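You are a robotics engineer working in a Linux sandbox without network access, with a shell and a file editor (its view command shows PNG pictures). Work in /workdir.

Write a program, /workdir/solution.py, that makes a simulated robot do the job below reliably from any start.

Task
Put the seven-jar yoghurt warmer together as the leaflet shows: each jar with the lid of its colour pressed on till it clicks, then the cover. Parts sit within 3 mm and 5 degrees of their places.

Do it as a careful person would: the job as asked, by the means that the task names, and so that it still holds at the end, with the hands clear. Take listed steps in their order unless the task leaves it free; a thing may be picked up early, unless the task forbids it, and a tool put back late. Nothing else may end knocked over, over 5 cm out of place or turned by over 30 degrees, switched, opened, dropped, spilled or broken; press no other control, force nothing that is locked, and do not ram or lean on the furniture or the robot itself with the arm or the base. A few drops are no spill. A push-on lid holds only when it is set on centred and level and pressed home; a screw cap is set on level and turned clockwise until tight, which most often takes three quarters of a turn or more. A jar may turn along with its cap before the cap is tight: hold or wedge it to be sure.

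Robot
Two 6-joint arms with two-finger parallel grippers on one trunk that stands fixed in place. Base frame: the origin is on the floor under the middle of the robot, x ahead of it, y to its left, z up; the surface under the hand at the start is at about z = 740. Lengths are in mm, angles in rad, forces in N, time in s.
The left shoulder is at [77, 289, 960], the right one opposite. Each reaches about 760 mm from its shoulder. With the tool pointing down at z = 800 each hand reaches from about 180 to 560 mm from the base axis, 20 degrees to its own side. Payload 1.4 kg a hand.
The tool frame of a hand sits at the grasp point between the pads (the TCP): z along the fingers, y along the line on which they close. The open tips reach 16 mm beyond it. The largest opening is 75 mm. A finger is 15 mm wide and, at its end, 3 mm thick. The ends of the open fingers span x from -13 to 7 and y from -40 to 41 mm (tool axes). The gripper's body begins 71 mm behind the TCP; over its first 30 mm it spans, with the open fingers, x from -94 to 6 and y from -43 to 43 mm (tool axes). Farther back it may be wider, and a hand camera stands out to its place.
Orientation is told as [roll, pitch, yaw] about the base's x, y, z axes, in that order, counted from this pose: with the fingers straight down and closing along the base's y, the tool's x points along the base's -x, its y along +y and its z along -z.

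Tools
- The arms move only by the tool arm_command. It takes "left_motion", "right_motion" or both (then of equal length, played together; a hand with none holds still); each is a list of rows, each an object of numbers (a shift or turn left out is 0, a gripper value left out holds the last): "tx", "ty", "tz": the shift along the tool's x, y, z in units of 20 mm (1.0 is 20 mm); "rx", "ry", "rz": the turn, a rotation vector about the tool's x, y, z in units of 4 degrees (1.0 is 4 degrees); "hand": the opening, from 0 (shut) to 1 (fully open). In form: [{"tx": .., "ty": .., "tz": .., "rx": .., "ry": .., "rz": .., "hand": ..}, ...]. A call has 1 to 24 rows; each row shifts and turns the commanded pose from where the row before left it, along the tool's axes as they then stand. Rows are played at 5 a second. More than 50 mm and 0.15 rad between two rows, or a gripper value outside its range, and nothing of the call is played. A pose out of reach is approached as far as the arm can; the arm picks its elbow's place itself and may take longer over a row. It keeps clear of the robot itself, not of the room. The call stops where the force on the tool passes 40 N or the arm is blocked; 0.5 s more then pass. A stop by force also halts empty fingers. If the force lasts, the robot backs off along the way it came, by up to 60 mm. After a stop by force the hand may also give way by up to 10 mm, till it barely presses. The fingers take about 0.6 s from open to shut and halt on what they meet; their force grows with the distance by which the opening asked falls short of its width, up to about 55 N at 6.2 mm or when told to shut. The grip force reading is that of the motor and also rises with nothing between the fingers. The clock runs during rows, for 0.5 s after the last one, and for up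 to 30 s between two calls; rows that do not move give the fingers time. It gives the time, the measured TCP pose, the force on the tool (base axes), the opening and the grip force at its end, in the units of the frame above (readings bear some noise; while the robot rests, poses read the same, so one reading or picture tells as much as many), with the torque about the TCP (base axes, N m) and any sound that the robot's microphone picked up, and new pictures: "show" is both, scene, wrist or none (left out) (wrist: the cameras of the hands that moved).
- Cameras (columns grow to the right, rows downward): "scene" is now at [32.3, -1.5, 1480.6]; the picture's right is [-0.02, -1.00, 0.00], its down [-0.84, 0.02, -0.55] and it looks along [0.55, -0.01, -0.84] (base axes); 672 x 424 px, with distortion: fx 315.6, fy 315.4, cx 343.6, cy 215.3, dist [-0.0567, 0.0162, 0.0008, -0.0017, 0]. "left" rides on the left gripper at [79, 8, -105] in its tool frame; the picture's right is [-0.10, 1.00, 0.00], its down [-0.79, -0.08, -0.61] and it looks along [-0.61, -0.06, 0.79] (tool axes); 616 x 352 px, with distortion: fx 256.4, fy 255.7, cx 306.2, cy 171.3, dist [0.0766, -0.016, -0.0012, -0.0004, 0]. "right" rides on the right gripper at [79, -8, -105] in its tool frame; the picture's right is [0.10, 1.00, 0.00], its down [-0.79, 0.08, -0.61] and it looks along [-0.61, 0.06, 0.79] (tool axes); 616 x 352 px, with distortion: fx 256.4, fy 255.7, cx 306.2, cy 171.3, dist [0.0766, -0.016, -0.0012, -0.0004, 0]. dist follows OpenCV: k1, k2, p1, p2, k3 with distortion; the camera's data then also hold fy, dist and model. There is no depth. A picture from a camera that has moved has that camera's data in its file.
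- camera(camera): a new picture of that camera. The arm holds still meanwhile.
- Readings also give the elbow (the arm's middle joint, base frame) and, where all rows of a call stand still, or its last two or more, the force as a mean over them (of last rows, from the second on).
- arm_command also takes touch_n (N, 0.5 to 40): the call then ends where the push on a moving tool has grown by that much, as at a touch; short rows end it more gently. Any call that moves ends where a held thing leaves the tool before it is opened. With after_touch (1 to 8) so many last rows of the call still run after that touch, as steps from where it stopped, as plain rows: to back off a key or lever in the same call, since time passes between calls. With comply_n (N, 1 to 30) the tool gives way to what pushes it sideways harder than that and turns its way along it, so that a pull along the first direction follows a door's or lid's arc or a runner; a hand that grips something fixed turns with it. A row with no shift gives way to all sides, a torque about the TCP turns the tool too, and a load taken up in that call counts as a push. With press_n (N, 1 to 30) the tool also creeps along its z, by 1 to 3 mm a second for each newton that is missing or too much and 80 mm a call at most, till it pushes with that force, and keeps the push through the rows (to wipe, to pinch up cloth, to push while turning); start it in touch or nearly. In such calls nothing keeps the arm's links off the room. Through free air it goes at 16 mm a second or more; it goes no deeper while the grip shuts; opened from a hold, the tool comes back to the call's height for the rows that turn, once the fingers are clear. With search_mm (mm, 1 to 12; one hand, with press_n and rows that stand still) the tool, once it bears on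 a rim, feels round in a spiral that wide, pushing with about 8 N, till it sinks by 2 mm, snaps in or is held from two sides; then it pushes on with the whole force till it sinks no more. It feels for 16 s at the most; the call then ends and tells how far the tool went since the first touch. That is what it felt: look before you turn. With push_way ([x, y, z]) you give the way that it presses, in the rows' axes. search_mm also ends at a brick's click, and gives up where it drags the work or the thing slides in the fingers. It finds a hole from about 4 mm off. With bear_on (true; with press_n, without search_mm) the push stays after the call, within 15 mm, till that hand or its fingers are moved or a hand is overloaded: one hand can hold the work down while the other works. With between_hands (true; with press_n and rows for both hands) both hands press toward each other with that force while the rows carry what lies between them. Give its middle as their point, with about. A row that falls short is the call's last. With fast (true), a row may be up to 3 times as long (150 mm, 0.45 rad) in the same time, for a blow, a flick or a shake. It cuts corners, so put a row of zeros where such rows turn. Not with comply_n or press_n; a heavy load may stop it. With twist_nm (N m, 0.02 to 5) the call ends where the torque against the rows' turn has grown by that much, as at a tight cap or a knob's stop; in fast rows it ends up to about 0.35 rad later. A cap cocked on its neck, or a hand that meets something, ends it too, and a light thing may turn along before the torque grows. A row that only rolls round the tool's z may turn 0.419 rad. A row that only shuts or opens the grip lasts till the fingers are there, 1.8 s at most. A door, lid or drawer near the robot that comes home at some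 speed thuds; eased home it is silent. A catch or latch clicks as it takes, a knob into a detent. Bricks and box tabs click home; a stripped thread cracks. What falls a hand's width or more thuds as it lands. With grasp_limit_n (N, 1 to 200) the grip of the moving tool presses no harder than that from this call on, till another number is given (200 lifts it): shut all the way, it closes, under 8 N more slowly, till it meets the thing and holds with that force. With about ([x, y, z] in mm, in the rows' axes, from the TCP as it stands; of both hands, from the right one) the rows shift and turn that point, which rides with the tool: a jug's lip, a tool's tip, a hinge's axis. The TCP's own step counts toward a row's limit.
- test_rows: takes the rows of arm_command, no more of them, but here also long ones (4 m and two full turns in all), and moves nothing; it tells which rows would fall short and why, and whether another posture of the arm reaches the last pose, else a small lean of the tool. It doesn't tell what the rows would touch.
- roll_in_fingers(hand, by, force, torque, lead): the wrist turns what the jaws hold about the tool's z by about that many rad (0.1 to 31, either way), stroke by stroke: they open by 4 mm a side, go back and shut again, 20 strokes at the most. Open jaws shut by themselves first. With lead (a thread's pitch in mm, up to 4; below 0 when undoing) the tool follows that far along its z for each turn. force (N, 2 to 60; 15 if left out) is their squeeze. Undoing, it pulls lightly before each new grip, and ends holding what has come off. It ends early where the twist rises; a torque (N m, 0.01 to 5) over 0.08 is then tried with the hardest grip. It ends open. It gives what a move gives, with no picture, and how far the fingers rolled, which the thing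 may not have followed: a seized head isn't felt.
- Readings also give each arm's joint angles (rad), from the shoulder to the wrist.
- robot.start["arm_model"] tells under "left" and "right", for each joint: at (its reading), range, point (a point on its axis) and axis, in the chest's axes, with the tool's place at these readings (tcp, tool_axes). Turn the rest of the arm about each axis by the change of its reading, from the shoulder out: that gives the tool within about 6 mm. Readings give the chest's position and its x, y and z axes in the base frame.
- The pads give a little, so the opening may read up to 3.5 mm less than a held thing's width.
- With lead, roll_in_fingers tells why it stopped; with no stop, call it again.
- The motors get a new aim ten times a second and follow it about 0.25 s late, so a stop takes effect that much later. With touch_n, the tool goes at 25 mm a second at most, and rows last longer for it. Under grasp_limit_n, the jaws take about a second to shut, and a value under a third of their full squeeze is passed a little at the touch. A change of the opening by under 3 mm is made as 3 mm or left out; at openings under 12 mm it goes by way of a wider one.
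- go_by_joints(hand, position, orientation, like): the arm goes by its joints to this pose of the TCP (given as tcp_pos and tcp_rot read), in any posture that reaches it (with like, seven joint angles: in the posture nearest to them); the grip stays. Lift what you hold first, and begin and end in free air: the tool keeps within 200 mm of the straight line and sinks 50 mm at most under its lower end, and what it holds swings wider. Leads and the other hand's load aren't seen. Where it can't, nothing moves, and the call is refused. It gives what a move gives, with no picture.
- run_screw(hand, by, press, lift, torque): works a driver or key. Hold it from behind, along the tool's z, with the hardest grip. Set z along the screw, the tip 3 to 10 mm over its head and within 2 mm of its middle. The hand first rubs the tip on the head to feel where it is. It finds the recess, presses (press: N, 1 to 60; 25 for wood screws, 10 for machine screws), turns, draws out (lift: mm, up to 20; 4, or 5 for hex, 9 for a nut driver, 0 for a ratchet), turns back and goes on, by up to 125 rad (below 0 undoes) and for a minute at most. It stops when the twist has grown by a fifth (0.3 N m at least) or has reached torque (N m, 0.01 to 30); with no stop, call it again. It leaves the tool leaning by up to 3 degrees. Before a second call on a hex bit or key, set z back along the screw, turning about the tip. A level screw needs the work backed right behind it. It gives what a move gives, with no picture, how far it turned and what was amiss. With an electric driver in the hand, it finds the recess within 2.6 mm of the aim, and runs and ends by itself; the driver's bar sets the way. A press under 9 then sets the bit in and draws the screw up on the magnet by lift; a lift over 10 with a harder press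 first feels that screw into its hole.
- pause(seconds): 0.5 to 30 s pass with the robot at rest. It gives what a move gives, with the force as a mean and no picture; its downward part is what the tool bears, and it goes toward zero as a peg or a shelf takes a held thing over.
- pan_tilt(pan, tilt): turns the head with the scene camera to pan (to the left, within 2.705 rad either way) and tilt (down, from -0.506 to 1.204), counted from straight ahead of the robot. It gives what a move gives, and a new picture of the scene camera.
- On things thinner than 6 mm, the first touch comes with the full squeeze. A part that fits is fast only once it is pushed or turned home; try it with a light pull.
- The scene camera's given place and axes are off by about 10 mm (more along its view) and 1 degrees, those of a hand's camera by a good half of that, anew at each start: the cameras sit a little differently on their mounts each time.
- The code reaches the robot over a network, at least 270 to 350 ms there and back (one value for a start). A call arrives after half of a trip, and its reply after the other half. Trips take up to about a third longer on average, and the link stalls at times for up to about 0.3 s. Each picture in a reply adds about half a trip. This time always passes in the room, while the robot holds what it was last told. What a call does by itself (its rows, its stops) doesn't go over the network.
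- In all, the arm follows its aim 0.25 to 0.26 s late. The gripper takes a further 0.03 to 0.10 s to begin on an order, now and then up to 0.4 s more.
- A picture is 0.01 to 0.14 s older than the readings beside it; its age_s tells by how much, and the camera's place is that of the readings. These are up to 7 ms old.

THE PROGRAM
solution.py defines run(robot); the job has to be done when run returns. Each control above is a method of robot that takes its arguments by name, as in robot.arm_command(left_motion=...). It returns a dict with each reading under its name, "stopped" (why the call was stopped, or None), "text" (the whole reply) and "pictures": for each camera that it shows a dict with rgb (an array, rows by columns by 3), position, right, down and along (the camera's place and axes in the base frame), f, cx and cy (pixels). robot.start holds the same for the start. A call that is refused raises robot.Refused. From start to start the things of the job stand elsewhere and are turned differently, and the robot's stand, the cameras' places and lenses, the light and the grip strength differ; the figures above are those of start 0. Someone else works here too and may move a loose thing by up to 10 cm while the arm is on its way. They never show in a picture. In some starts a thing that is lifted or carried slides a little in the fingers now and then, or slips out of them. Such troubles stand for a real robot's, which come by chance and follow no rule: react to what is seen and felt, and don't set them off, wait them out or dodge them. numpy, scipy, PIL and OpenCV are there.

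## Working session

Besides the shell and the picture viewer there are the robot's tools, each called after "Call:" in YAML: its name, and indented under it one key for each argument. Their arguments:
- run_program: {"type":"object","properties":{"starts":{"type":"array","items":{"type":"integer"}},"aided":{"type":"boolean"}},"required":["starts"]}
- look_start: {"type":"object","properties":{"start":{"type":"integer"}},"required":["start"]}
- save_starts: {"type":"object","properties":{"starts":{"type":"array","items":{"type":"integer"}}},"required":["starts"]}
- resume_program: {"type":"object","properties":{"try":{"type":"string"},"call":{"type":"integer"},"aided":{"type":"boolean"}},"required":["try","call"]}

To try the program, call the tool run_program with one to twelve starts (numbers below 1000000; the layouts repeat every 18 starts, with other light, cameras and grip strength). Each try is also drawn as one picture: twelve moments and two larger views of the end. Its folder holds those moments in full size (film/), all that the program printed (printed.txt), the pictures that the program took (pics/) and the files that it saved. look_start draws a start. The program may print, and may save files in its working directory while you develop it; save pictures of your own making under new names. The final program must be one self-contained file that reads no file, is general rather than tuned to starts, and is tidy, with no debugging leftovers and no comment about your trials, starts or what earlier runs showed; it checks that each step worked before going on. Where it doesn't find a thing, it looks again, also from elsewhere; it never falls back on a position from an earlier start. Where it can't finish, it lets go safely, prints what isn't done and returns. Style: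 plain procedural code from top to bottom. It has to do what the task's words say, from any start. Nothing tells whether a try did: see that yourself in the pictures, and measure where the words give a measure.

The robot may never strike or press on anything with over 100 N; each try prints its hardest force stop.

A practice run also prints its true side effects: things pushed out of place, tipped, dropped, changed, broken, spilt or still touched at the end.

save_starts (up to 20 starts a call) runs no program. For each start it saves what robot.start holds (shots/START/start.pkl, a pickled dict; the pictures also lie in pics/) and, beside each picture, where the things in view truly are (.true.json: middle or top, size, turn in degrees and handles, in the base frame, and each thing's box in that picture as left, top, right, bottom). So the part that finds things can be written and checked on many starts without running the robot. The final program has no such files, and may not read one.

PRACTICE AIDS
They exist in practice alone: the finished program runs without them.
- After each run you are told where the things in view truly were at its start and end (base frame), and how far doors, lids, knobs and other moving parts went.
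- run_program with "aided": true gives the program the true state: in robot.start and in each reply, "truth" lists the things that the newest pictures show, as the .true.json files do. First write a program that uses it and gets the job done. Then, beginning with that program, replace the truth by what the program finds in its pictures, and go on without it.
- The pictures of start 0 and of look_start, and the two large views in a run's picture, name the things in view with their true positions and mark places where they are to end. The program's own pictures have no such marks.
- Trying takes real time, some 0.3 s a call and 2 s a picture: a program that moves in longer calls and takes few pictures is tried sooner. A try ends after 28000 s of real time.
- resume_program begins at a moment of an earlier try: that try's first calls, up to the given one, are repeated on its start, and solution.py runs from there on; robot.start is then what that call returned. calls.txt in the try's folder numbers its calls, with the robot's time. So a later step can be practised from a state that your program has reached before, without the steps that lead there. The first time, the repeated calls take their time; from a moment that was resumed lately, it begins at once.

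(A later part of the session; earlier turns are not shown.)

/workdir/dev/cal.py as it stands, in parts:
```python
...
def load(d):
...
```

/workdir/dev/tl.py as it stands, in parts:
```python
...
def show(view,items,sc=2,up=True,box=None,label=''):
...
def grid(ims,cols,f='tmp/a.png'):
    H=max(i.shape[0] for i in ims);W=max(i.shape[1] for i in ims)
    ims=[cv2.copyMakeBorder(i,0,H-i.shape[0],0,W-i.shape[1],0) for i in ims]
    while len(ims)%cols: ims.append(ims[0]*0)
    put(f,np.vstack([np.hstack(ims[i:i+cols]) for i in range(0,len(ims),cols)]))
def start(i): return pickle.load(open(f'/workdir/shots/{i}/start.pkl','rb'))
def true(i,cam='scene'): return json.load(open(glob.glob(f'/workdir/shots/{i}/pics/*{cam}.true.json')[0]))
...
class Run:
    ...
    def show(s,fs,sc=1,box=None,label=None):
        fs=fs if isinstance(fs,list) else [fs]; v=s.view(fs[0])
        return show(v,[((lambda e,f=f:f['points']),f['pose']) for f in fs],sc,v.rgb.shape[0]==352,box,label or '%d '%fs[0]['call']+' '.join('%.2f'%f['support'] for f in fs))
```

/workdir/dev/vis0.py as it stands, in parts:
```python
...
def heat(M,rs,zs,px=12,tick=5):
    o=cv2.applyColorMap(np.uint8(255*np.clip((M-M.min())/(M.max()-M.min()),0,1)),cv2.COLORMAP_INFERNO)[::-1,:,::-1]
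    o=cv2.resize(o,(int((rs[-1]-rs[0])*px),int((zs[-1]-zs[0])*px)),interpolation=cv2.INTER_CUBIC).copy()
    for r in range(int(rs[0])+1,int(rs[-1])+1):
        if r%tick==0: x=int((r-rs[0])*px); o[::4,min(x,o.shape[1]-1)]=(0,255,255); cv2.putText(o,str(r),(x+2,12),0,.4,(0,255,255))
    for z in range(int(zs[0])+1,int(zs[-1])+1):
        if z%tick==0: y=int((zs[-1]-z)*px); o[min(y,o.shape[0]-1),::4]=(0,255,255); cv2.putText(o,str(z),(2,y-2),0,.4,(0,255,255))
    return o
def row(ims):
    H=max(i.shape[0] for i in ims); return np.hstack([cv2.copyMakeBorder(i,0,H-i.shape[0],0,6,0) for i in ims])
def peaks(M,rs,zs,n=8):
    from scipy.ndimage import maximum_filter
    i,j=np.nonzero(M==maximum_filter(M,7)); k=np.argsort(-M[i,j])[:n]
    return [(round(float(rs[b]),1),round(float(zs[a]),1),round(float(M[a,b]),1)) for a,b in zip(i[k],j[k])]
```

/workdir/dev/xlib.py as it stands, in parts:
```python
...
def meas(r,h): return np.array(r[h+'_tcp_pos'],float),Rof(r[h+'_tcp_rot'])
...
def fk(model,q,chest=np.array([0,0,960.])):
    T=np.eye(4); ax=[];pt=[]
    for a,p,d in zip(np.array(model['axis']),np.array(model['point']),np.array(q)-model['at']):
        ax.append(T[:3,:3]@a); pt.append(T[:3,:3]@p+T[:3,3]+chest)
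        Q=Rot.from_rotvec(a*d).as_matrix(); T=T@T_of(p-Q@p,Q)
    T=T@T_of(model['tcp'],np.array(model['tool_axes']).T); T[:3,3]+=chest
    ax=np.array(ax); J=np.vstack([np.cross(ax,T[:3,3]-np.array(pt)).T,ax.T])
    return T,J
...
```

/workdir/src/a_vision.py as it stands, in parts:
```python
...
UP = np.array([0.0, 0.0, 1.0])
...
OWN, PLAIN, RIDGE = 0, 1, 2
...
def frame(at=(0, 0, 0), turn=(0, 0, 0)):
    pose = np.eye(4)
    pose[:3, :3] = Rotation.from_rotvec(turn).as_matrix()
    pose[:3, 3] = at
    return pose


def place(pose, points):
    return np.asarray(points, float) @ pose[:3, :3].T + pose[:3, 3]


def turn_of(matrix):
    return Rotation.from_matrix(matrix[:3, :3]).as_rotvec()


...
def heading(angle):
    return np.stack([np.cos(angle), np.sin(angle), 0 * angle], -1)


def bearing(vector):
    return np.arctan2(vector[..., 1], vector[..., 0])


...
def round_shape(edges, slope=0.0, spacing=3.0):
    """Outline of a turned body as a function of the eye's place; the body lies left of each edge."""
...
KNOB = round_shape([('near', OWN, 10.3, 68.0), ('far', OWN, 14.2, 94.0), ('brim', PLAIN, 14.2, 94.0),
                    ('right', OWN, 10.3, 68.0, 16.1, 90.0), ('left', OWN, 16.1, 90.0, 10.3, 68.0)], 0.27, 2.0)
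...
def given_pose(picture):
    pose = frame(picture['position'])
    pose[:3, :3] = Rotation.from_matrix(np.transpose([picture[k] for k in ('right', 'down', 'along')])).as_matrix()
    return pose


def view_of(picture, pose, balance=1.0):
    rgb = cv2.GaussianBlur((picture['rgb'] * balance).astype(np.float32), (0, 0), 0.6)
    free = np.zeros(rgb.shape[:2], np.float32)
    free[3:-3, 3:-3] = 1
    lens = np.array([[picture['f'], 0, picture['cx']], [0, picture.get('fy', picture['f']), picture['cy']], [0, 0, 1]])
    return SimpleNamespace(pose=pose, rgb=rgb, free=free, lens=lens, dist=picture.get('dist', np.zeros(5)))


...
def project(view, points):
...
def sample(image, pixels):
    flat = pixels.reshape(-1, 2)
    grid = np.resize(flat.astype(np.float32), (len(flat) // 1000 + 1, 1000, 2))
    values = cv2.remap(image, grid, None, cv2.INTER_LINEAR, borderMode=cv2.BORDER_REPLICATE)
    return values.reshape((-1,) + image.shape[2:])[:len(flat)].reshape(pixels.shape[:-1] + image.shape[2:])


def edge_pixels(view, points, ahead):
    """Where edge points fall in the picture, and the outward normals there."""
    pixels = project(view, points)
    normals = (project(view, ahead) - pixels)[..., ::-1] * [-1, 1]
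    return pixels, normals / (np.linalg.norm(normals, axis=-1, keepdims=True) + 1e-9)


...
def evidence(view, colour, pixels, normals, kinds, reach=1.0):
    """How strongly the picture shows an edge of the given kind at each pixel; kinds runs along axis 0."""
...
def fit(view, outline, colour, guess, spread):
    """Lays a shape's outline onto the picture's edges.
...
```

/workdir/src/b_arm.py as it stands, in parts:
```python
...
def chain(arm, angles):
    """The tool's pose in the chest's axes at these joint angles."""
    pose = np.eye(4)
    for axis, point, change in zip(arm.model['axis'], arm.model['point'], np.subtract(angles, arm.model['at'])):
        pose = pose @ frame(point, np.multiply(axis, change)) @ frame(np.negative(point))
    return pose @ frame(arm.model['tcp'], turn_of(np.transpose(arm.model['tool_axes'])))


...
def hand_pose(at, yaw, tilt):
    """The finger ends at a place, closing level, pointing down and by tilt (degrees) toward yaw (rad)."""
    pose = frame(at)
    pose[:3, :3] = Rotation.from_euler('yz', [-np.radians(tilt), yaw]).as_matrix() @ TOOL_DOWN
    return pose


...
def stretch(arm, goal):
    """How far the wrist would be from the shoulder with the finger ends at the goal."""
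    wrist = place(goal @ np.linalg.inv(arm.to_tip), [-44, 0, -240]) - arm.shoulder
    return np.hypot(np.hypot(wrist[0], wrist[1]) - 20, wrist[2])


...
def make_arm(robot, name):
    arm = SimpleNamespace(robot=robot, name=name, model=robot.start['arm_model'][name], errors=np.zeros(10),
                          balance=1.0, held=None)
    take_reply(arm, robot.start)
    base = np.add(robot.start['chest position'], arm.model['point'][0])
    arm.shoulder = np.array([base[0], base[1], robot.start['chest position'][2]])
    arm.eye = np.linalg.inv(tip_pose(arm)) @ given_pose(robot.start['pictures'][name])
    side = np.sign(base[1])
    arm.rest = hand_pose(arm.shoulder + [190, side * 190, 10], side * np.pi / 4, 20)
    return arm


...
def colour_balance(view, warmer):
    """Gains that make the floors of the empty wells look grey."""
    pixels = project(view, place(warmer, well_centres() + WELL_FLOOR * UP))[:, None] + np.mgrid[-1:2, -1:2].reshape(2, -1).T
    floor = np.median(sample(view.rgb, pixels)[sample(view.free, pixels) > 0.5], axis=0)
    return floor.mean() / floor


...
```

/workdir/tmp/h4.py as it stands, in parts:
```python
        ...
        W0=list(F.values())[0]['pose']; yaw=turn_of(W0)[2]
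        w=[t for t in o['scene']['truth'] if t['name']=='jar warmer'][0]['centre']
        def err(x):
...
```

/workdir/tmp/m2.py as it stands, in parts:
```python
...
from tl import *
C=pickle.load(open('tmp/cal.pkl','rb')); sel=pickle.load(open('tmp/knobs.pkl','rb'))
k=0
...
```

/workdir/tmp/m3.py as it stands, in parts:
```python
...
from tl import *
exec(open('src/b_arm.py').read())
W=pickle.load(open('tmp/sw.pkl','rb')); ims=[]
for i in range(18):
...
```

View /workdir/tmp/a.png

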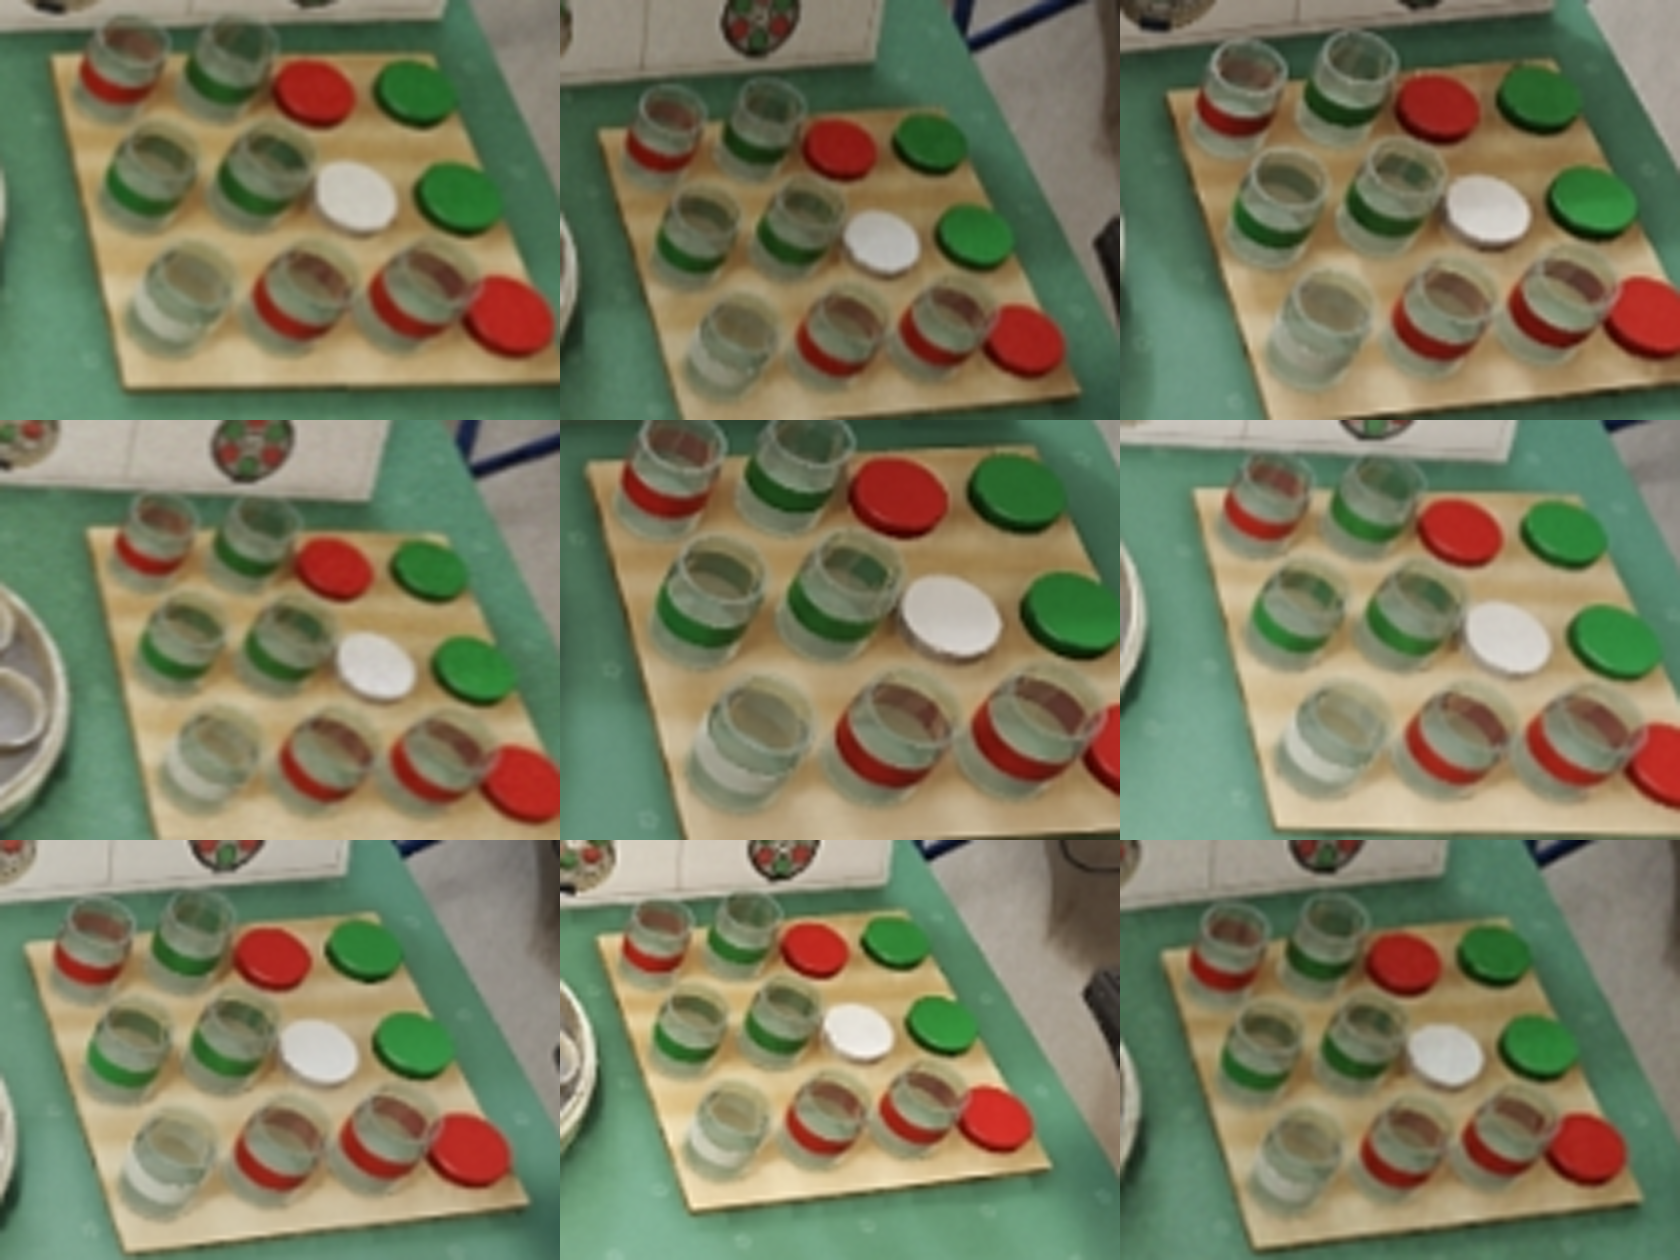

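```bash
cd /workdir && cat > tmp/m4.py <<'E'
import sys; sys.path.insert(0,'dev')
from tl import *
exec(open('src/b_arm.py').read())
W=pickle.load(open('tmp/sw.pkl','rb')); C=pickle.load(open('tmp/cal.pkl','rb'))
def cols(v,T,R):
    for t in T:
        c=np.r_[t['centre'][:2],750]; e=v.pose[:3,3]-c
        if 'banded' in t['name']: pts=c+27*heading(bearing(e)+np.linspace(-.8,.8,9))+38*UP
        elif 'snap' in t['name']: pts=c+12*heading(np.arange(6.))+13*UP
        elif 'cover' in t['name']: pts=c+3*heading(np.arange(6.))+90*UP
        else: continue
        if c[1]>0 and 'snap' in t['name'] and v.rgb.shape[0]!=352: continue
        u=project(v,pts)
        if sample(v.free,u).min()>.5 and np.linalg.norm(e)<(400 if v.rgb.shape[0]==352 else 2000): R.setdefault(t['name'],[]).append(np.median(sample(v.rgb,u),0))
    for nm,P in(('table',[[330,-250,740],[330,-350,740],[500,-270,740],[350,0,740],[450,100,740],[500,-660,740]]),('wood',[[470,-385,750],[470,-540,750],[570,-540,750],[400,-385,750]])):
        u=project(v,np.array(P,float))
        for q,f in zip(sample(v.rgb,u),sample(v.free,u)):
            if f>.5 and q.max()>70: R.setdefault(nm,[]).append(q)
def rep(R):
    for k,a in R.items():
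        a=np.array(a); r,g,b=a.T; t=a.sum(1)+20; pc=lambda x:np.percentile(x,[0,5,50,95,100]).round(2)
        print(k.ljust(17),len(a),'rgb',np.median(a,0).round(),'red',pc((r-np.maximum(g,b))/t),'green',pc((g-np.maximum(r,b))/t),'sat',pc(np.ptp(a,axis=1)/t))
R={}
for i in range(18):
    s=start(i); p=s['pictures']['scene']; v=view_of(p,given_pose(p)); b=colour_balance(v,W[i]); v=view_of(p,given_pose(p),b); T=true(i)['things']
    w=[t for t in T if t['name']=='jar warmer'][0]; v.pose[:3,3]+=np.r_[w['centre'][:2],740]-W[i][:3,3]; cols(v,T,R)
rep(R); R={}
for d,(o,V) in C.items():
    for k,(v,T) in V.items(): cols(v,T,R)
print(); rep(R)
E
python3 tmp/m4.py
```

```text
white banded jar  18 rgb [159. 159. 142.] red [-0.01 -0.01 -0.    0.    0.  ] green [-0.   -0.    0.    0.01  0.01] sat [0.02 0.03 0.04 0.05 0.06]
red banded jar    54 rgb [125.  38.  25.] red [0.05 0.11 0.43 0.51 0.52] green [-0.52 -0.51 -0.43 -0.11 -0.05] sat [0.12 0.17 0.49 0.56 0.59]
green banded jar  54 rgb [42. 85. 35.] red [-0.29 -0.28 -0.22 -0.1  -0.05] green [0.05 0.1  0.22 0.28 0.29] sat [0.11 0.16 0.27 0.31 0.32]
warmer cover      18 rgb [ 85. 116. 155.] red [-0.3  -0.29 -0.21  0.03  0.03] green [-0.14 -0.14 -0.09 -0.02 -0.  ] sat [0.01 0.03 0.21 0.29 0.3 ]
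white snap lid    18 rgb [200. 195. 187.] red [0.   0.   0.   0.01 0.01] green [-0.01 -0.01 -0.   -0.   -0.  ] sat [0.01 0.01 0.02 0.03 0.03]
red snap lid      36 rgb [172.  37.  30.] red [0.46 0.47 0.52 0.54 0.55] green [-0.55 -0.54 -0.52 -0.47 -0.46] sat [0.5  0.51 0.55 0.58 0.58]
green snap lid    36 rgb [ 44. 114.  48.] red [-0.34 -0.34 -0.32 -0.26 -0.23] green [0.23 0.25 0.3  0.32 0.32] sat [0.25 0.28 0.32 0.34 0.34]
table             99 rgb [ 94. 132. 107.] red [-0.14 -0.13 -0.11  0.02  0.03] green [-0.03 -0.02  0.07  0.1   0.1 ] sat [0.04 0.05 0.11 0.13 0.14]
wood              72 rgb [156. 136.  94.] red [0.   0.01 0.03 0.12 0.15] green [-0.15 -0.12 -0.03 -0.01 -0.  ] sat [0.06 0.08 0.11 0.21 0.22]

red banded jar    31 rgb [105.  26.  17.] red [0.14 0.15 0.44 0.53 0.53] green [-0.53 -0.53 -0.44 -0.15 -0.14] sat [0.19 0.21 0.5  0.58 0.59]
table             53 rgb [122. 161. 151.] red [-0.14 -0.13 -0.1   0.02  0.05] green [-0.05 -0.02  0.01  0.09  0.12] sat [0.01 0.02 0.1  0.13 0.15]
white banded jar  12 rgb [157. 157. 138.] red [-0.06 -0.05  0.    0.01  0.01] green [-0.04 -0.02 -0.01  0.    0.01] sat [0.03 0.03 0.05 0.09 0.1 ]
green banded jar  29 rgb [46. 83. 36.] red [-0.32 -0.29 -0.21 -0.08 -0.05] green [0.05 0.08 0.21 0.29 0.3 ] sat [0.07 0.13 0.27 0.31 0.33]
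white snap lid    15 rgb [183. 180. 172.] red [-0.01 -0.    0.    0.01  0.01] green [-0.01 -0.01 -0.    0.    0.01] sat [0.   0.01 0.02 0.03 0.04]
red snap lid      11 rgb [174.  40.  34.] red [0.36 0.41 0.5  0.5  0.51] green [-0.51 -0.5  -0.5  -0.41 -0.36] sat [0.37 0.44 0.52 0.53 0.53]
wood              69 rgb [158. 139. 105.] red [-0.07 -0.05  0.03  0.11  0.25] green [-0.25 -0.11 -0.03  0.03  0.04] sat [0.01 0.02 0.09 0.21 0.31]
green snap lid    20 rgb [ 57. 117.  59.] red [-0.31 -0.3  -0.24 -0.15 -0.14] green [0.1  0.12 0.22 0.28 0.28] sat [0.16 0.18 0.24 0.3  0.31]
warmer cover      20 rgb [ 96. 123. 172.] red [-0.31 -0.26 -0.19 -0.13 -0.12] green [-0.21 -0.19 -0.12 -0.09 -0.09] sat [0.13 0.14 0.2  0.26 0.31]
```

```bash
cd /workdir && cat > tmp/m5.py <<'E'
import sys; sys.path.insert(0,'dev')
from tl import *
from vis0 import heat,row,peaks
C=pickle.load(open('tmp/cal.pkl','rb')); sel=[]
for d,(o,V) in C.items():
    for k in('k1','k2','k3','k4'):
        v,T=V[k]; g=np.r_[[t for t in T if 'cover' in t['name']][0]['centre'][:2],745]
        P,sup=fit(v,KNOB,'blue',frame(g),[8,8,6,0,0,0]); sel.append([v,P,'blue']); print(P[:3,3]-g,round(sup,2),end=';')
    print()
def heats(sel,rs,zs,rr,k=3,px=12):
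  ims=[]
  for part in('near','far','side'):
    M=0
    for v,P,c in sel:
        e=place(np.linalg.inv(P),v.pose[:3,3]); az=bearing(e)
        a=az+{'near':np.linspace(-1.1,1.1,40),'far':np.pi+np.linspace(-1.8,1.8,40),'side':np.array([-1,1])*np.arccos(min(rr/np.hypot(*e[:2]),1))}[part]
        X=heading(a)[:,None,None]*rs[None,None,:,None]+zs[None,:,None,None]*UP
        A=X+(UP*.1 if part=='side' else heading(a+np.pi/2)[:,None,None]*.1)
        u,n=edge_pixels(v,place(P,X),place(P,A)); M=M+(evidence(v,c,u,n,np.full(len(a),PLAIN),.6)*sample(v.free,u)).mean(0)
    ims.append(heat(M,rs*k,zs,px,5)); print(part,peaks(M,rs,zs,8))
  return row(ims)
h2=heats(sel,np.arange(100,125.01,.25),np.arange(-6,80,.25),117,1,9)
O=round_shape([('ring',1,117,0),('ring',1,117,60),('ring',1,110,68)],spacing=6)
ims=[show(v,[(KNOB,P),(O,P)],3,box=(800,560)) for v,P,c in [sel[0],sel[7]]]
grid(ims+[h2],2)
E
rm -f tmp/a.png; python3 tmp/m5.py
```

```text
[ 4.35  2.5  -1.29] 0.97;[ 4.98  2.21 -0.62] 0.96;[5.57 1.38 0.3 ] 0.96;[ 0.26  1.81 -1.93] 0.95;
[ 4.31 -0.45 -3.93] 0.96;[ 2.59 -1.04 -1.58] 0.94;[ 2.22 -0.56 -0.76] 0.95;[ 0.41 -2.11 -2.47] 0.98;
[-2.71  3.8   0.54] 0.97;[-3.29  3.68  0.62] 0.97;[-4.29  2.14  0.21] 0.96;[-3.23  3.56  1.6 ] 0.96;
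[ 7.62  2.11 -4.57] 1.0;[ 6.04  0.61 -2.08] 0.97;[4.65 0.54 0.03] 0.97;[ 1.79  1.82 -0.85] 0.91;
[ 8.32 -0.74 -6.2 ] 0.98;[ 8.26 -1.45 -4.68] 0.97;[ 7.86 -1.6  -2.58] 0.97;[ 1.48 -1.96 -5.15] 0.98;
near [(111.8, 70.2, 1.7), (110.2, 69.5, 1.7), (111.5, 65.8, 1.7), (110.0, 62.0, 1.6), (116.2, 1.5, 1.4), (114.2, 56.2, 1.3), (114.2, 52.0, 1.3), (106.5, 77.2, 1.3)]
far [(108.5, 64.8, 4.8), (114.5, 55.8, 3.5), (121.8, 45.2, 3.2), (100.0, 77.5, 3.0), (117.5, -3.8, 2.8), (103.8, 63.2, 2.5), (116.0, 9.8, 2.3), (122.0, 79.8, 2.3)]
side [(112.5, 46.0, 3.5), (112.8, 43.5, 3.5), (114.8, 22.5, 3.4), (113.2, 38.2, 3.3), (113.8, 32.5, 3.2), (114.0, 30.5, 3.2), (109.5, 70.5, 3.1), (110.2, 67.5, 2.9)]
```

View /workdir/tmp/a.png

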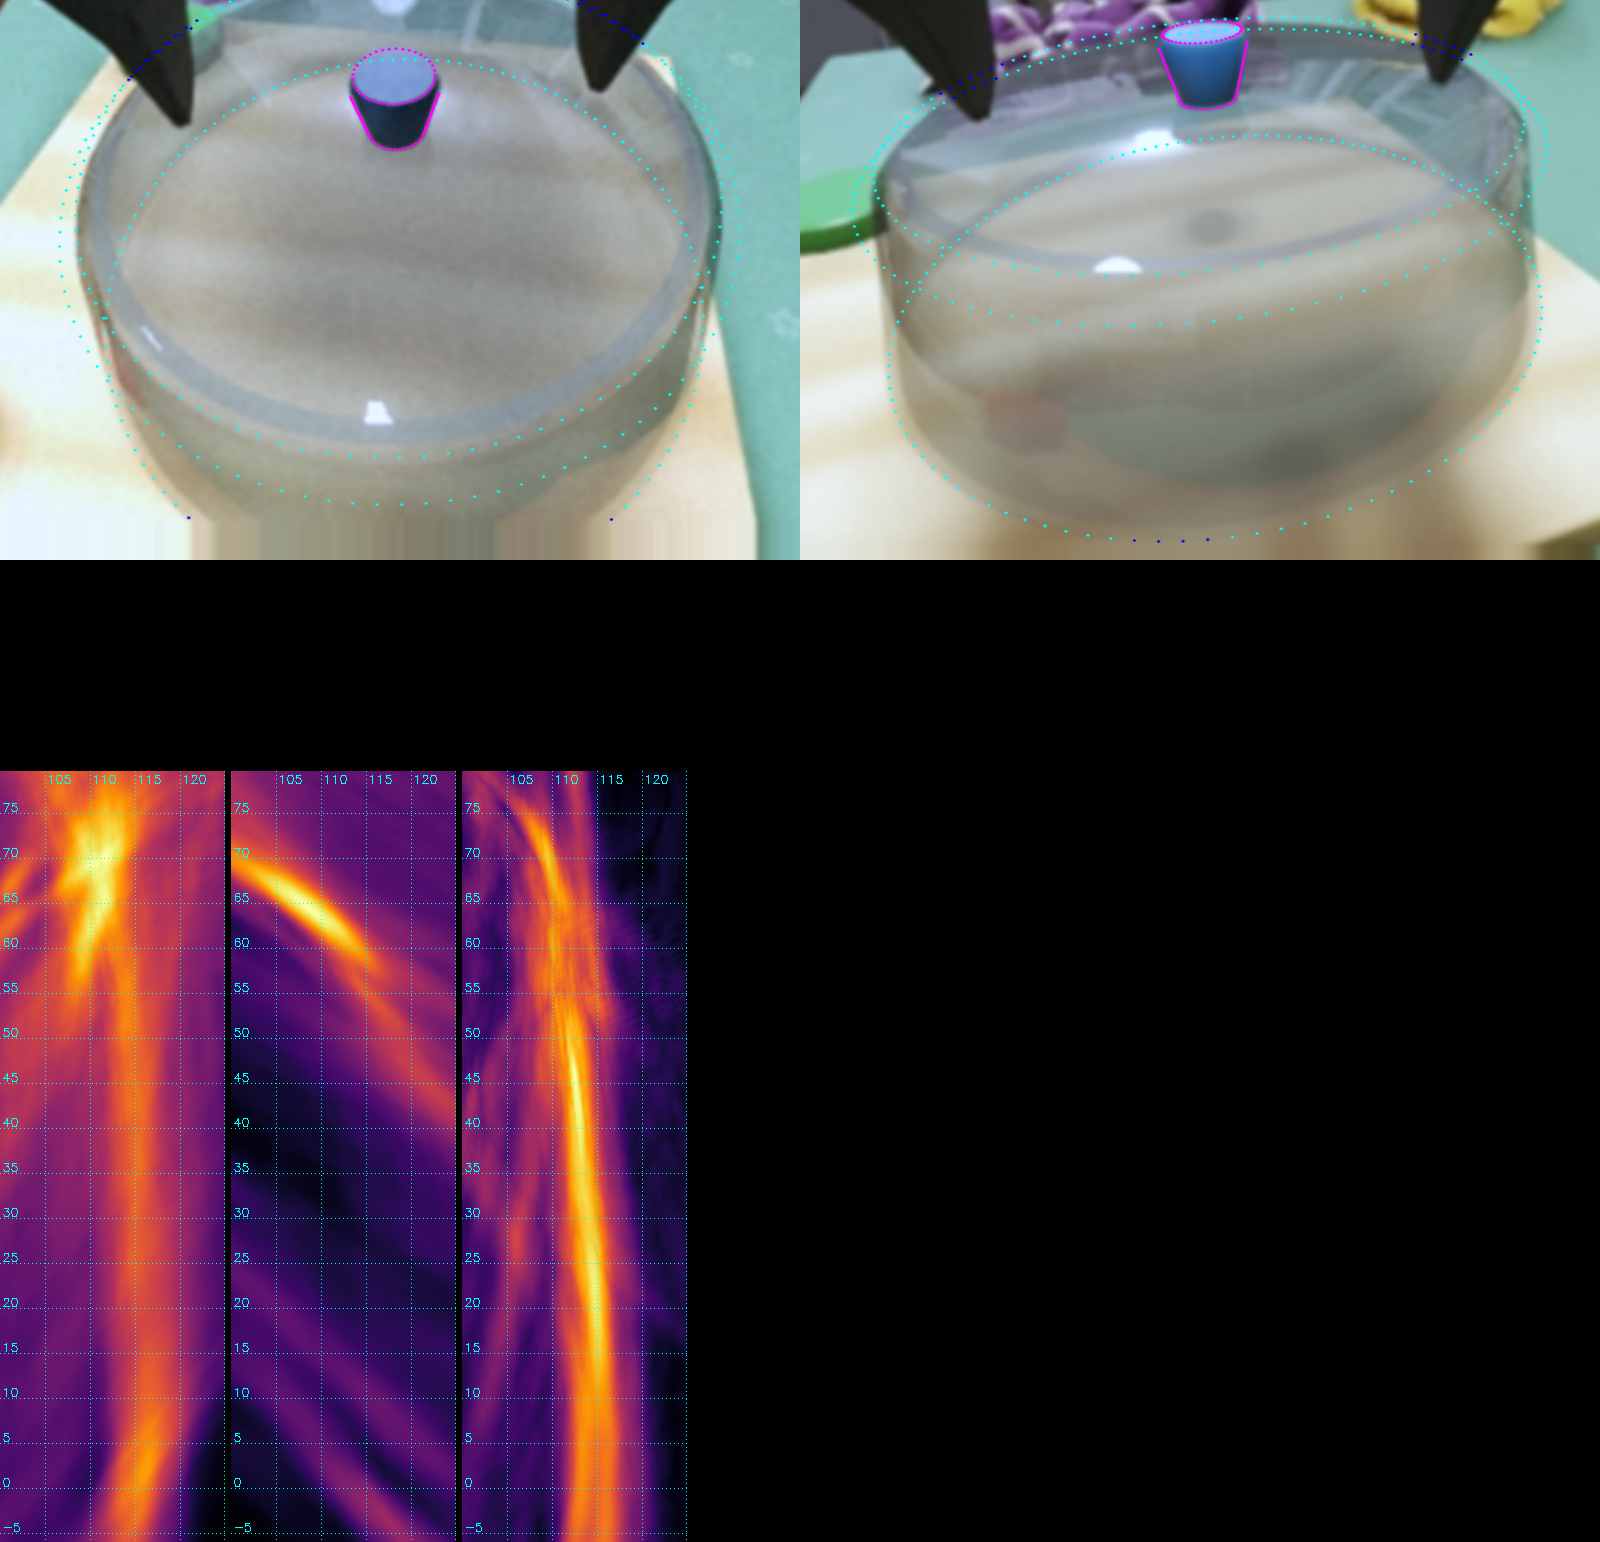

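```bash
cd /workdir && cat > tmp/m6.py <<'E'
import sys; sys.path.insert(0,'dev')
from tl import *
exec(open('src/b_arm.py').read())
s=start(0); m=s['arm_model']['right']
for k,v in m.items(): print(k,np.array(v).round(3).tolist())
arm=make_arm(SimpleNamespace(start=s),'right')
def ik(goal):
    G=frame(np.negative(s['chest position']))@goal@np.linalg.inv(frame((1,0,16)))
    def f(x):
        E=np.linalg.inv(G)@chain(arm,np.insert(x,2,0)); return np.r_[E[:3,3],200*turn_of(E)]
    r=least_squares(f,np.delete(m['at'],2)); return r.x,r.cost
for d in (300,400,480,540):
  for z in (755,840,880,920,960):
    o=[]
    for tilt in (15,20,25,30):
        g=hand_pose(np.array([77+d,-289,z]),0,tilt); q,c=ik(g); o.append('%.2f(%d)'%(q[3],stretch(arm,g)))
    print(d,z,o)
for turn in(-60,-40,-20,20,40,60):
    g=hand_pose(np.array([77+450,-289,840]),np.radians(turn),25); print(turn,ik(g)[0],round(stretch(arm,g)))
ims=[]
for d in sorted(glob.glob('runs/013_*')):
    o=pickle.load(open(d+'/log.pkl','rb')); p=o['scene']['pictures']['scene']; v=view_of(p,given_pose(p))
    X,Y=np.meshgrid(np.arange(780,100,-2.),np.arange(680,-720,-2.),indexing='ij'); im=np.clip(sample(v.rgb,project(v,np.stack([X,Y,X*0+740],-1))),0,255).astype('u1')
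    for x in range(200,800,100): im[(780-x)//2,::6]=255
    for y in range(-700,700,100): im[::6,(680-y)//2]=255 if y else 0
    ims.append(im)
grid(ims,2)
E
rm -f tmp/a.png; python3 tmp/m6.py
```

```text
at [-0.702, 0.079, 0.0, 1.775, 1.282, 1.575, -0.699]
range [[-2.583, 3.019], [-1.536, 2.059], [0.0, 0.0], [0.035, 3.054], [-1.536, 1.536], [0.035, 3.107], [-2.059, 2.059]]
point [[60.0, -300.0, -40.9], [75.3, -312.9, 0.0], [75.3, -312.9, 0.0], [91.2, -326.4, 263.2], [283.5, -489.2, 252.3], [314.0, -515.0, 178.5], [283.9, -489.7, 143.0]]
axis [[0.0, 0.0, 1.0], [0.646, 0.763, 0.0], [0.0, 0.0, 0.0], [0.646, 0.763, 0.0], [0.646, 0.763, 0.0], [-0.763, 0.646, -0.005], [0.001, -0.007, -1.0]]Traceback (most recent call last):
  File "/workdir/tmp/m6.py", line 5, in <module>
    for k,v in m.items(): print(k,np.array(v).round(3).tolist())
                                  ~~~~~~~~~~~~~~~~~^^^
numpy._core._exceptions._UFuncOutputCastingError: Cannot cast ufunc 'multiply' output from dtype('float64') to dtype('bool') with casting rule 'same_kind'
```

View /workdir/tmp/a.png

```text
The path /workdir/tmp/a.png does not exist. Please provide a valid path.
```

```bash
cd /workdir && sed -i 's/^for k,v in m.items(): print.*/print(m["tcp"],s["arm_model"]["left"]["range"])/' tmp/m6.py; python3 tmp/m6.py
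```

```text
[240.0, -490.5, 11.9] [[-2.58309, 3.01942], [-1.53589, 2.05949], [0.0, 0.0], [0.03491, 3.05433], [-1.53589, 1.53589], [0.03491, 3.10669], [-2.05949, 2.05949]]
300 755 ['0.23(279)', '0.09(256)', '-0.05(234)', '-0.20(211)']
300 840 ['0.58(307)', '0.46(286)', '0.34(264)', '0.22(242)']
300 880 ['0.74(327)', '0.63(307)', '0.52(286)', '0.41(265)']
300 920 ['0.90(350)', '0.79(331)', '0.69(311)', '0.58(291)']
300 960 ['1.05(377)', '0.95(359)', '0.85(340)', '0.74(320)']
400 755 ['0.44(378)', '0.29(355)', '0.14(332)', '-0.02(310)']
400 840 ['0.72(399)', '0.58(377)', '0.44(354)', '0.29(332)']
400 880 ['0.86(414)', '0.72(393)', '0.58(371)', '0.44(349)']
400 920 ['1.01(433)', '0.87(412)', '0.73(391)', '0.60(369)']
400 960 ['1.17(455)', '1.03(435)', '0.89(414)', '0.75(393)']
480 755 ['0.69(457)', '0.52(434)', '0.34(412)', '0.17(389)']
480 840 ['0.95(475)', '0.77(452)', '0.60(430)', '0.44(407)']
480 880 ['1.11(488)', '0.91(466)', '0.74(443)', '0.58(421)']
480 920 ['1.30(504)', '1.08(482)', '0.89(460)', '0.72(438)']
480 960 ['1.57(522)', '1.28(501)', '1.06(480)', '0.88(458)']
540 755 ['1.17(517)', '0.79(494)', '0.56(471)', '0.37(449)']
540 840 ['1.30(532)', '1.10(510)', '0.82(487)', '0.62(464)']
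540 880 ['1.34(544)', '1.31(522)', '0.99(499)', '0.76(477)']
540 920 ['1.38(558)', '1.35(537)', '1.24(514)', '0.92(492)']
540 960 ['1.41(575)', '1.38(554)', '1.35(532)', '1.15(510)']
-60 [0.09 0.71 1.35 0.89 1.97 1.1 ] 439
-40 [0.08 0.64 1.49 0.7  1.87 0.73] 420
-20 [0.05 0.59 1.57 0.57 1.74 0.37] 407
20 [-0.    0.59  1.58  0.56  1.42 -0.32] 405
40 [-0.03  0.63  1.5   0.68  1.29 -0.68] 418
60 [-0.05  0.7   1.37  0.86  1.19 -1.05] 436
```

View /workdir/tmp/a.png

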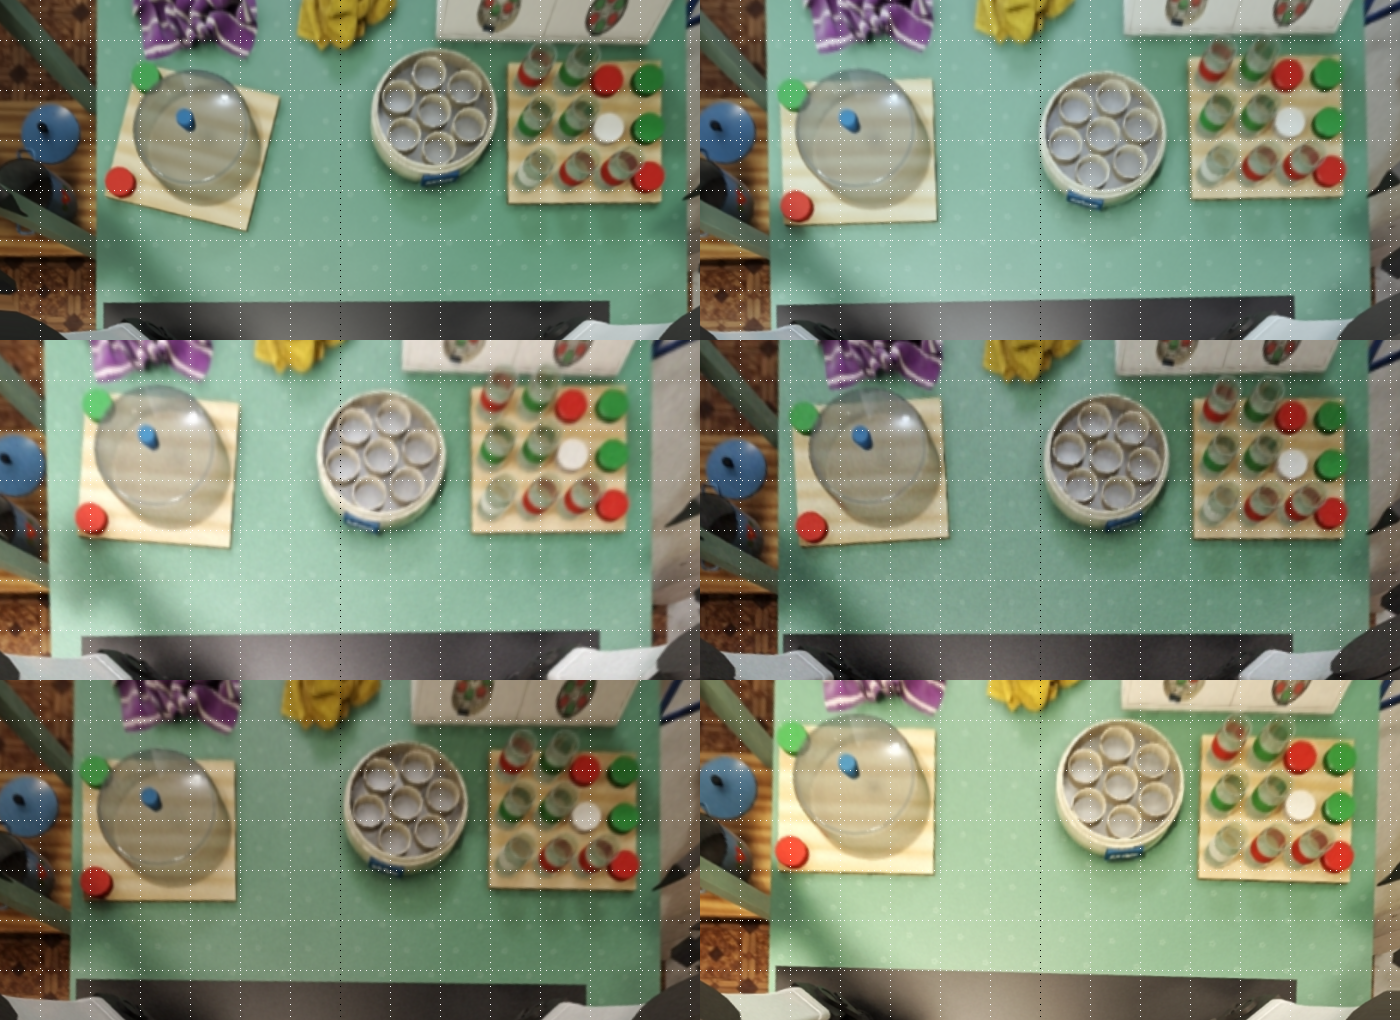

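```bash
cd /workdir && sed -n 1,200p dev/xlib.py | head -90; cat > tmp/m7.py <<'E'
import sys; sys.path.insert(0,'dev')
from xlib import *
np.set_printoptions(suppress=True,linewidth=160,precision=2)
for run in ['003','004','006','008','009','010','011']:
  L=pickle.load(open(f'runs/{run}_start0/log.pkl','rb')); M=L[0][1]['arm_model']['right']; D=[];Tq=[]
  for t,r,c in L[1:]:
    if 'right_tcp_pos' not in r: continue
    q=np.array(r['right_joint angles']); T,J=fk(M,q); p,R=meas(r,'right')
    e=np.r_[c['right'][0]-p,Rot.from_matrix(c['right'][1]@R.T).as_rotvec()]; dq=np.linalg.pinv(J)@e
    tau=J[:3].T@np.array(r['right_ft_force'])/1000+J[3:].T@np.array(r['right_moment']); D.append(dq);Tq.append(tau)
  D,Tq=np.array(D),np.array(Tq); print(run,len(D),[ '%.0f(%.2f)'%(-np.polyfit(Tq[:,j],D[:,j],1)[0]**-1,np.corrcoef(Tq[:,j],D[:,j])[0,1]) for j in(0,1,3,4,5,6)])
E
python3 tmp/m7.py
```

```text
import numpy as np, cv2, pickle
from scipy.spatial.transform import Rotation as Rot
R0=np.diag([-1.,1,-1])
BASE={'left':np.array([60.,300]),'right':np.array([60.,-300])}
LOG=[]
S={}
def Rof(rpy): return Rot.from_euler('xyz',rpy).as_matrix()@R0
def ori(yaw,tilt,roll=0): return Rof([np.radians(roll),-np.radians(tilt),np.radians(yaw)])
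def radial(h,p): 
    d=np.asarray(p)[:2]-BASE[h]; return np.degrees(np.arctan2(d[1],d[0]))
def meas(r,h): return np.array(r[h+'_tcp_pos'],float),Rof(r[h+'_tcp_rot'])
def init(robot):
    S['r']=robot.start; S['robot']=robot
    for h in BASE: S[h]=meas(robot.start,h)
    LOG.append(('start',robot.start,dict((h,S[h]) for h in BASE)))
def rows_to(p0,Ra,p1,Rb,step=30,astep=0.12,n=None):
    rv=Rot.from_matrix(Ra.T@Rb).as_rotvec()
    if n is None: n=int(max(1,np.ceil(np.linalg.norm(p1-p0)/step),np.ceil(np.linalg.norm(rv)/astep)))
    rows=[];R=Ra
    for i in range(n):
        t=R.T@(p1-p0)/n/20; w=np.degrees(rv/n)/4
        rows.append(dict(tx=t[0],ty=t[1],tz=t[2],rx=w[0],ry=w[1],rz=w[2]))
        R=R@Rot.from_rotvec(rv/n).as_matrix()
    return [{k:float(v) for k,v in r.items()} for r in rows]
def rec(tag,r):
    S['r']=r; LOG.append((tag,r,dict((h,S[h]) for h in BASE)))
def move(h,p,R=None,hand=None,step=30,still=0,tag='',n=None,**kw):
    p=np.array(p,float); p0,Ra=S[h]
    if R is None: R=Ra
    rows=rows_to(p0,Ra,p,R,step,n=n)+[{'tx':0.} for _ in range(still)]
    if hand is not None: rows[0]['hand']=hand
    while rows:
        k=dict(kw)
        if len(rows)>24: k.pop('show',None)
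        r=S['robot'].arm_command(**{h+'_motion':rows[:24]},**k); rows=rows[24:]
        if r['stopped']: break
    S[h]=(p,R); rec(tag,r)
    pm,Rm=meas(r,h)
    print('\n'+tag,r['time'],'err',(pm-p).round(1),'rot',np.degrees(Rot.from_matrix(Rm@R.T).as_rotvec()).round(1),'F',r[h+'_ft_force'],'gap',r[h+'_finger_gap'],'STOP' if r['stopped'] else '',end=' ')
    return r
def save(): pickle.dump(LOG,open('log.pkl','wb'))
def T_of(p,R):
    T=np.eye(4); T[:3,:3]=R; T[:3,3]=p; return T
def fk(model,q,chest=np.array([0,0,960.])):
    T=np.eye(4); ax=[];pt=[]
    for a,p,d in zip(np.array(model['axis']),np.array(model['point']),np.array(q)-model['at']):
        ax.append(T[:3,:3]@a); pt.append(T[:3,:3]@p+T[:3,3]+chest)
        Q=Rot.from_rotvec(a*d).as_matrix(); T=T@T_of(p-Q@p,Q)
    T=T@T_of(model['tcp'],np.array(model['tool_axes']).T); T[:3,3]+=chest
    ax=np.array(ax); J=np.vstack([np.cross(ax,T[:3,3]-np.array(pt)).T,ax.T])
    return T,J
def ik(model,q,p,R,n=30):
    q=np.array(q,float)
    for _ in range(n):
        T,J=fk(model,q); e=np.r_[p-T[:3,3],Rot.from_matrix(R@T[:3,:3].T).as_rotvec()*200]; J=J*np.array([1,1,1,200,200,200])[:,None]
        q+=np.clip(np.linalg.solve(J.T@J+25*np.eye(7),J.T@e),-.3,.3); rg=np.array(model['range']); q=np.clip(q,rg[:,0],rg[:,1])
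    return q,np.linalg.norm(e)
def Tx(x): return T_of(x[:3],Rot.from_rotvec(np.radians(x[3:])).as_matrix())
EE={'right':Tx([1.7,.4,-4.9,-1.03,-.65,3.85])@Tx([1.5,0,16,0,0,0])}
def tip(h): return T_of(*meas(S['r'],h))@EE[h]
def tmove(h,p,R,**kw):
    T=T_of(p,R)@np.linalg.inv(EE[h]); r=move(h,T[:3,3],T[:3,:3],**kw)
    if r['stopped']: S[h]=meas(r,h)
    ex=[l for l in r['text'].split('\n') if ':' not in l or not l.startswith(('left','right','chest','head','time'))]
    print('tip',tip(h)[:3,3].round(1),[e for e in ex if 'changed by as much' not in e] or '',end=' ')
    return r
def truth(r,name,near):
    c=[t for t in r['truth'] if name in t['name']]
    if not c: print('      truth: none'); return
    t=min(c,key=lambda t:np.linalg.norm(np.array(t['centre'][:2])-near[:2])); print('|',t['name'][-3:],[int(v) for v in t['centre']],'tilt',t['tilt'],[int(v) for v in t['foot_top_z']],end=' '); return t
003 43 ['3206(-0.07)', '-3017(0.03)', '1331(-0.10)', '-520(0.30)', '-487(0.07)', '47(-0.19)']
004 17 ['333(-0.21)', '962(-0.41)', '925(-0.16)', '613(-0.13)', '14(-0.99)', '9(-0.97)']
006 86 ['-8115(0.01)', '1189(-0.09)', '2752(-0.01)', '427(-0.04)', '1026(-0.01)', '127(-0.09)']
008 53 ['798(-0.12)', '247(-0.27)', '371(-0.14)', '787(-0.04)', '229(-0.13)', '60(-0.14)']
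009 5 ['5553(-0.03)', '-243(0.56)', '132(-0.48)', '54(-0.65)', '-44(0.42)', '-37(0.33)']
010 5 ['-306(0.18)', '534(-0.61)', '-149(0.91)', '32(-0.61)', '10(-0.53)', '17(-0.45)']
011 14 ['-807(0.46)', '451(-0.98)', '285(-0.92)', '93(-0.25)', '94(-0.55)', '-142(0.46)']
```

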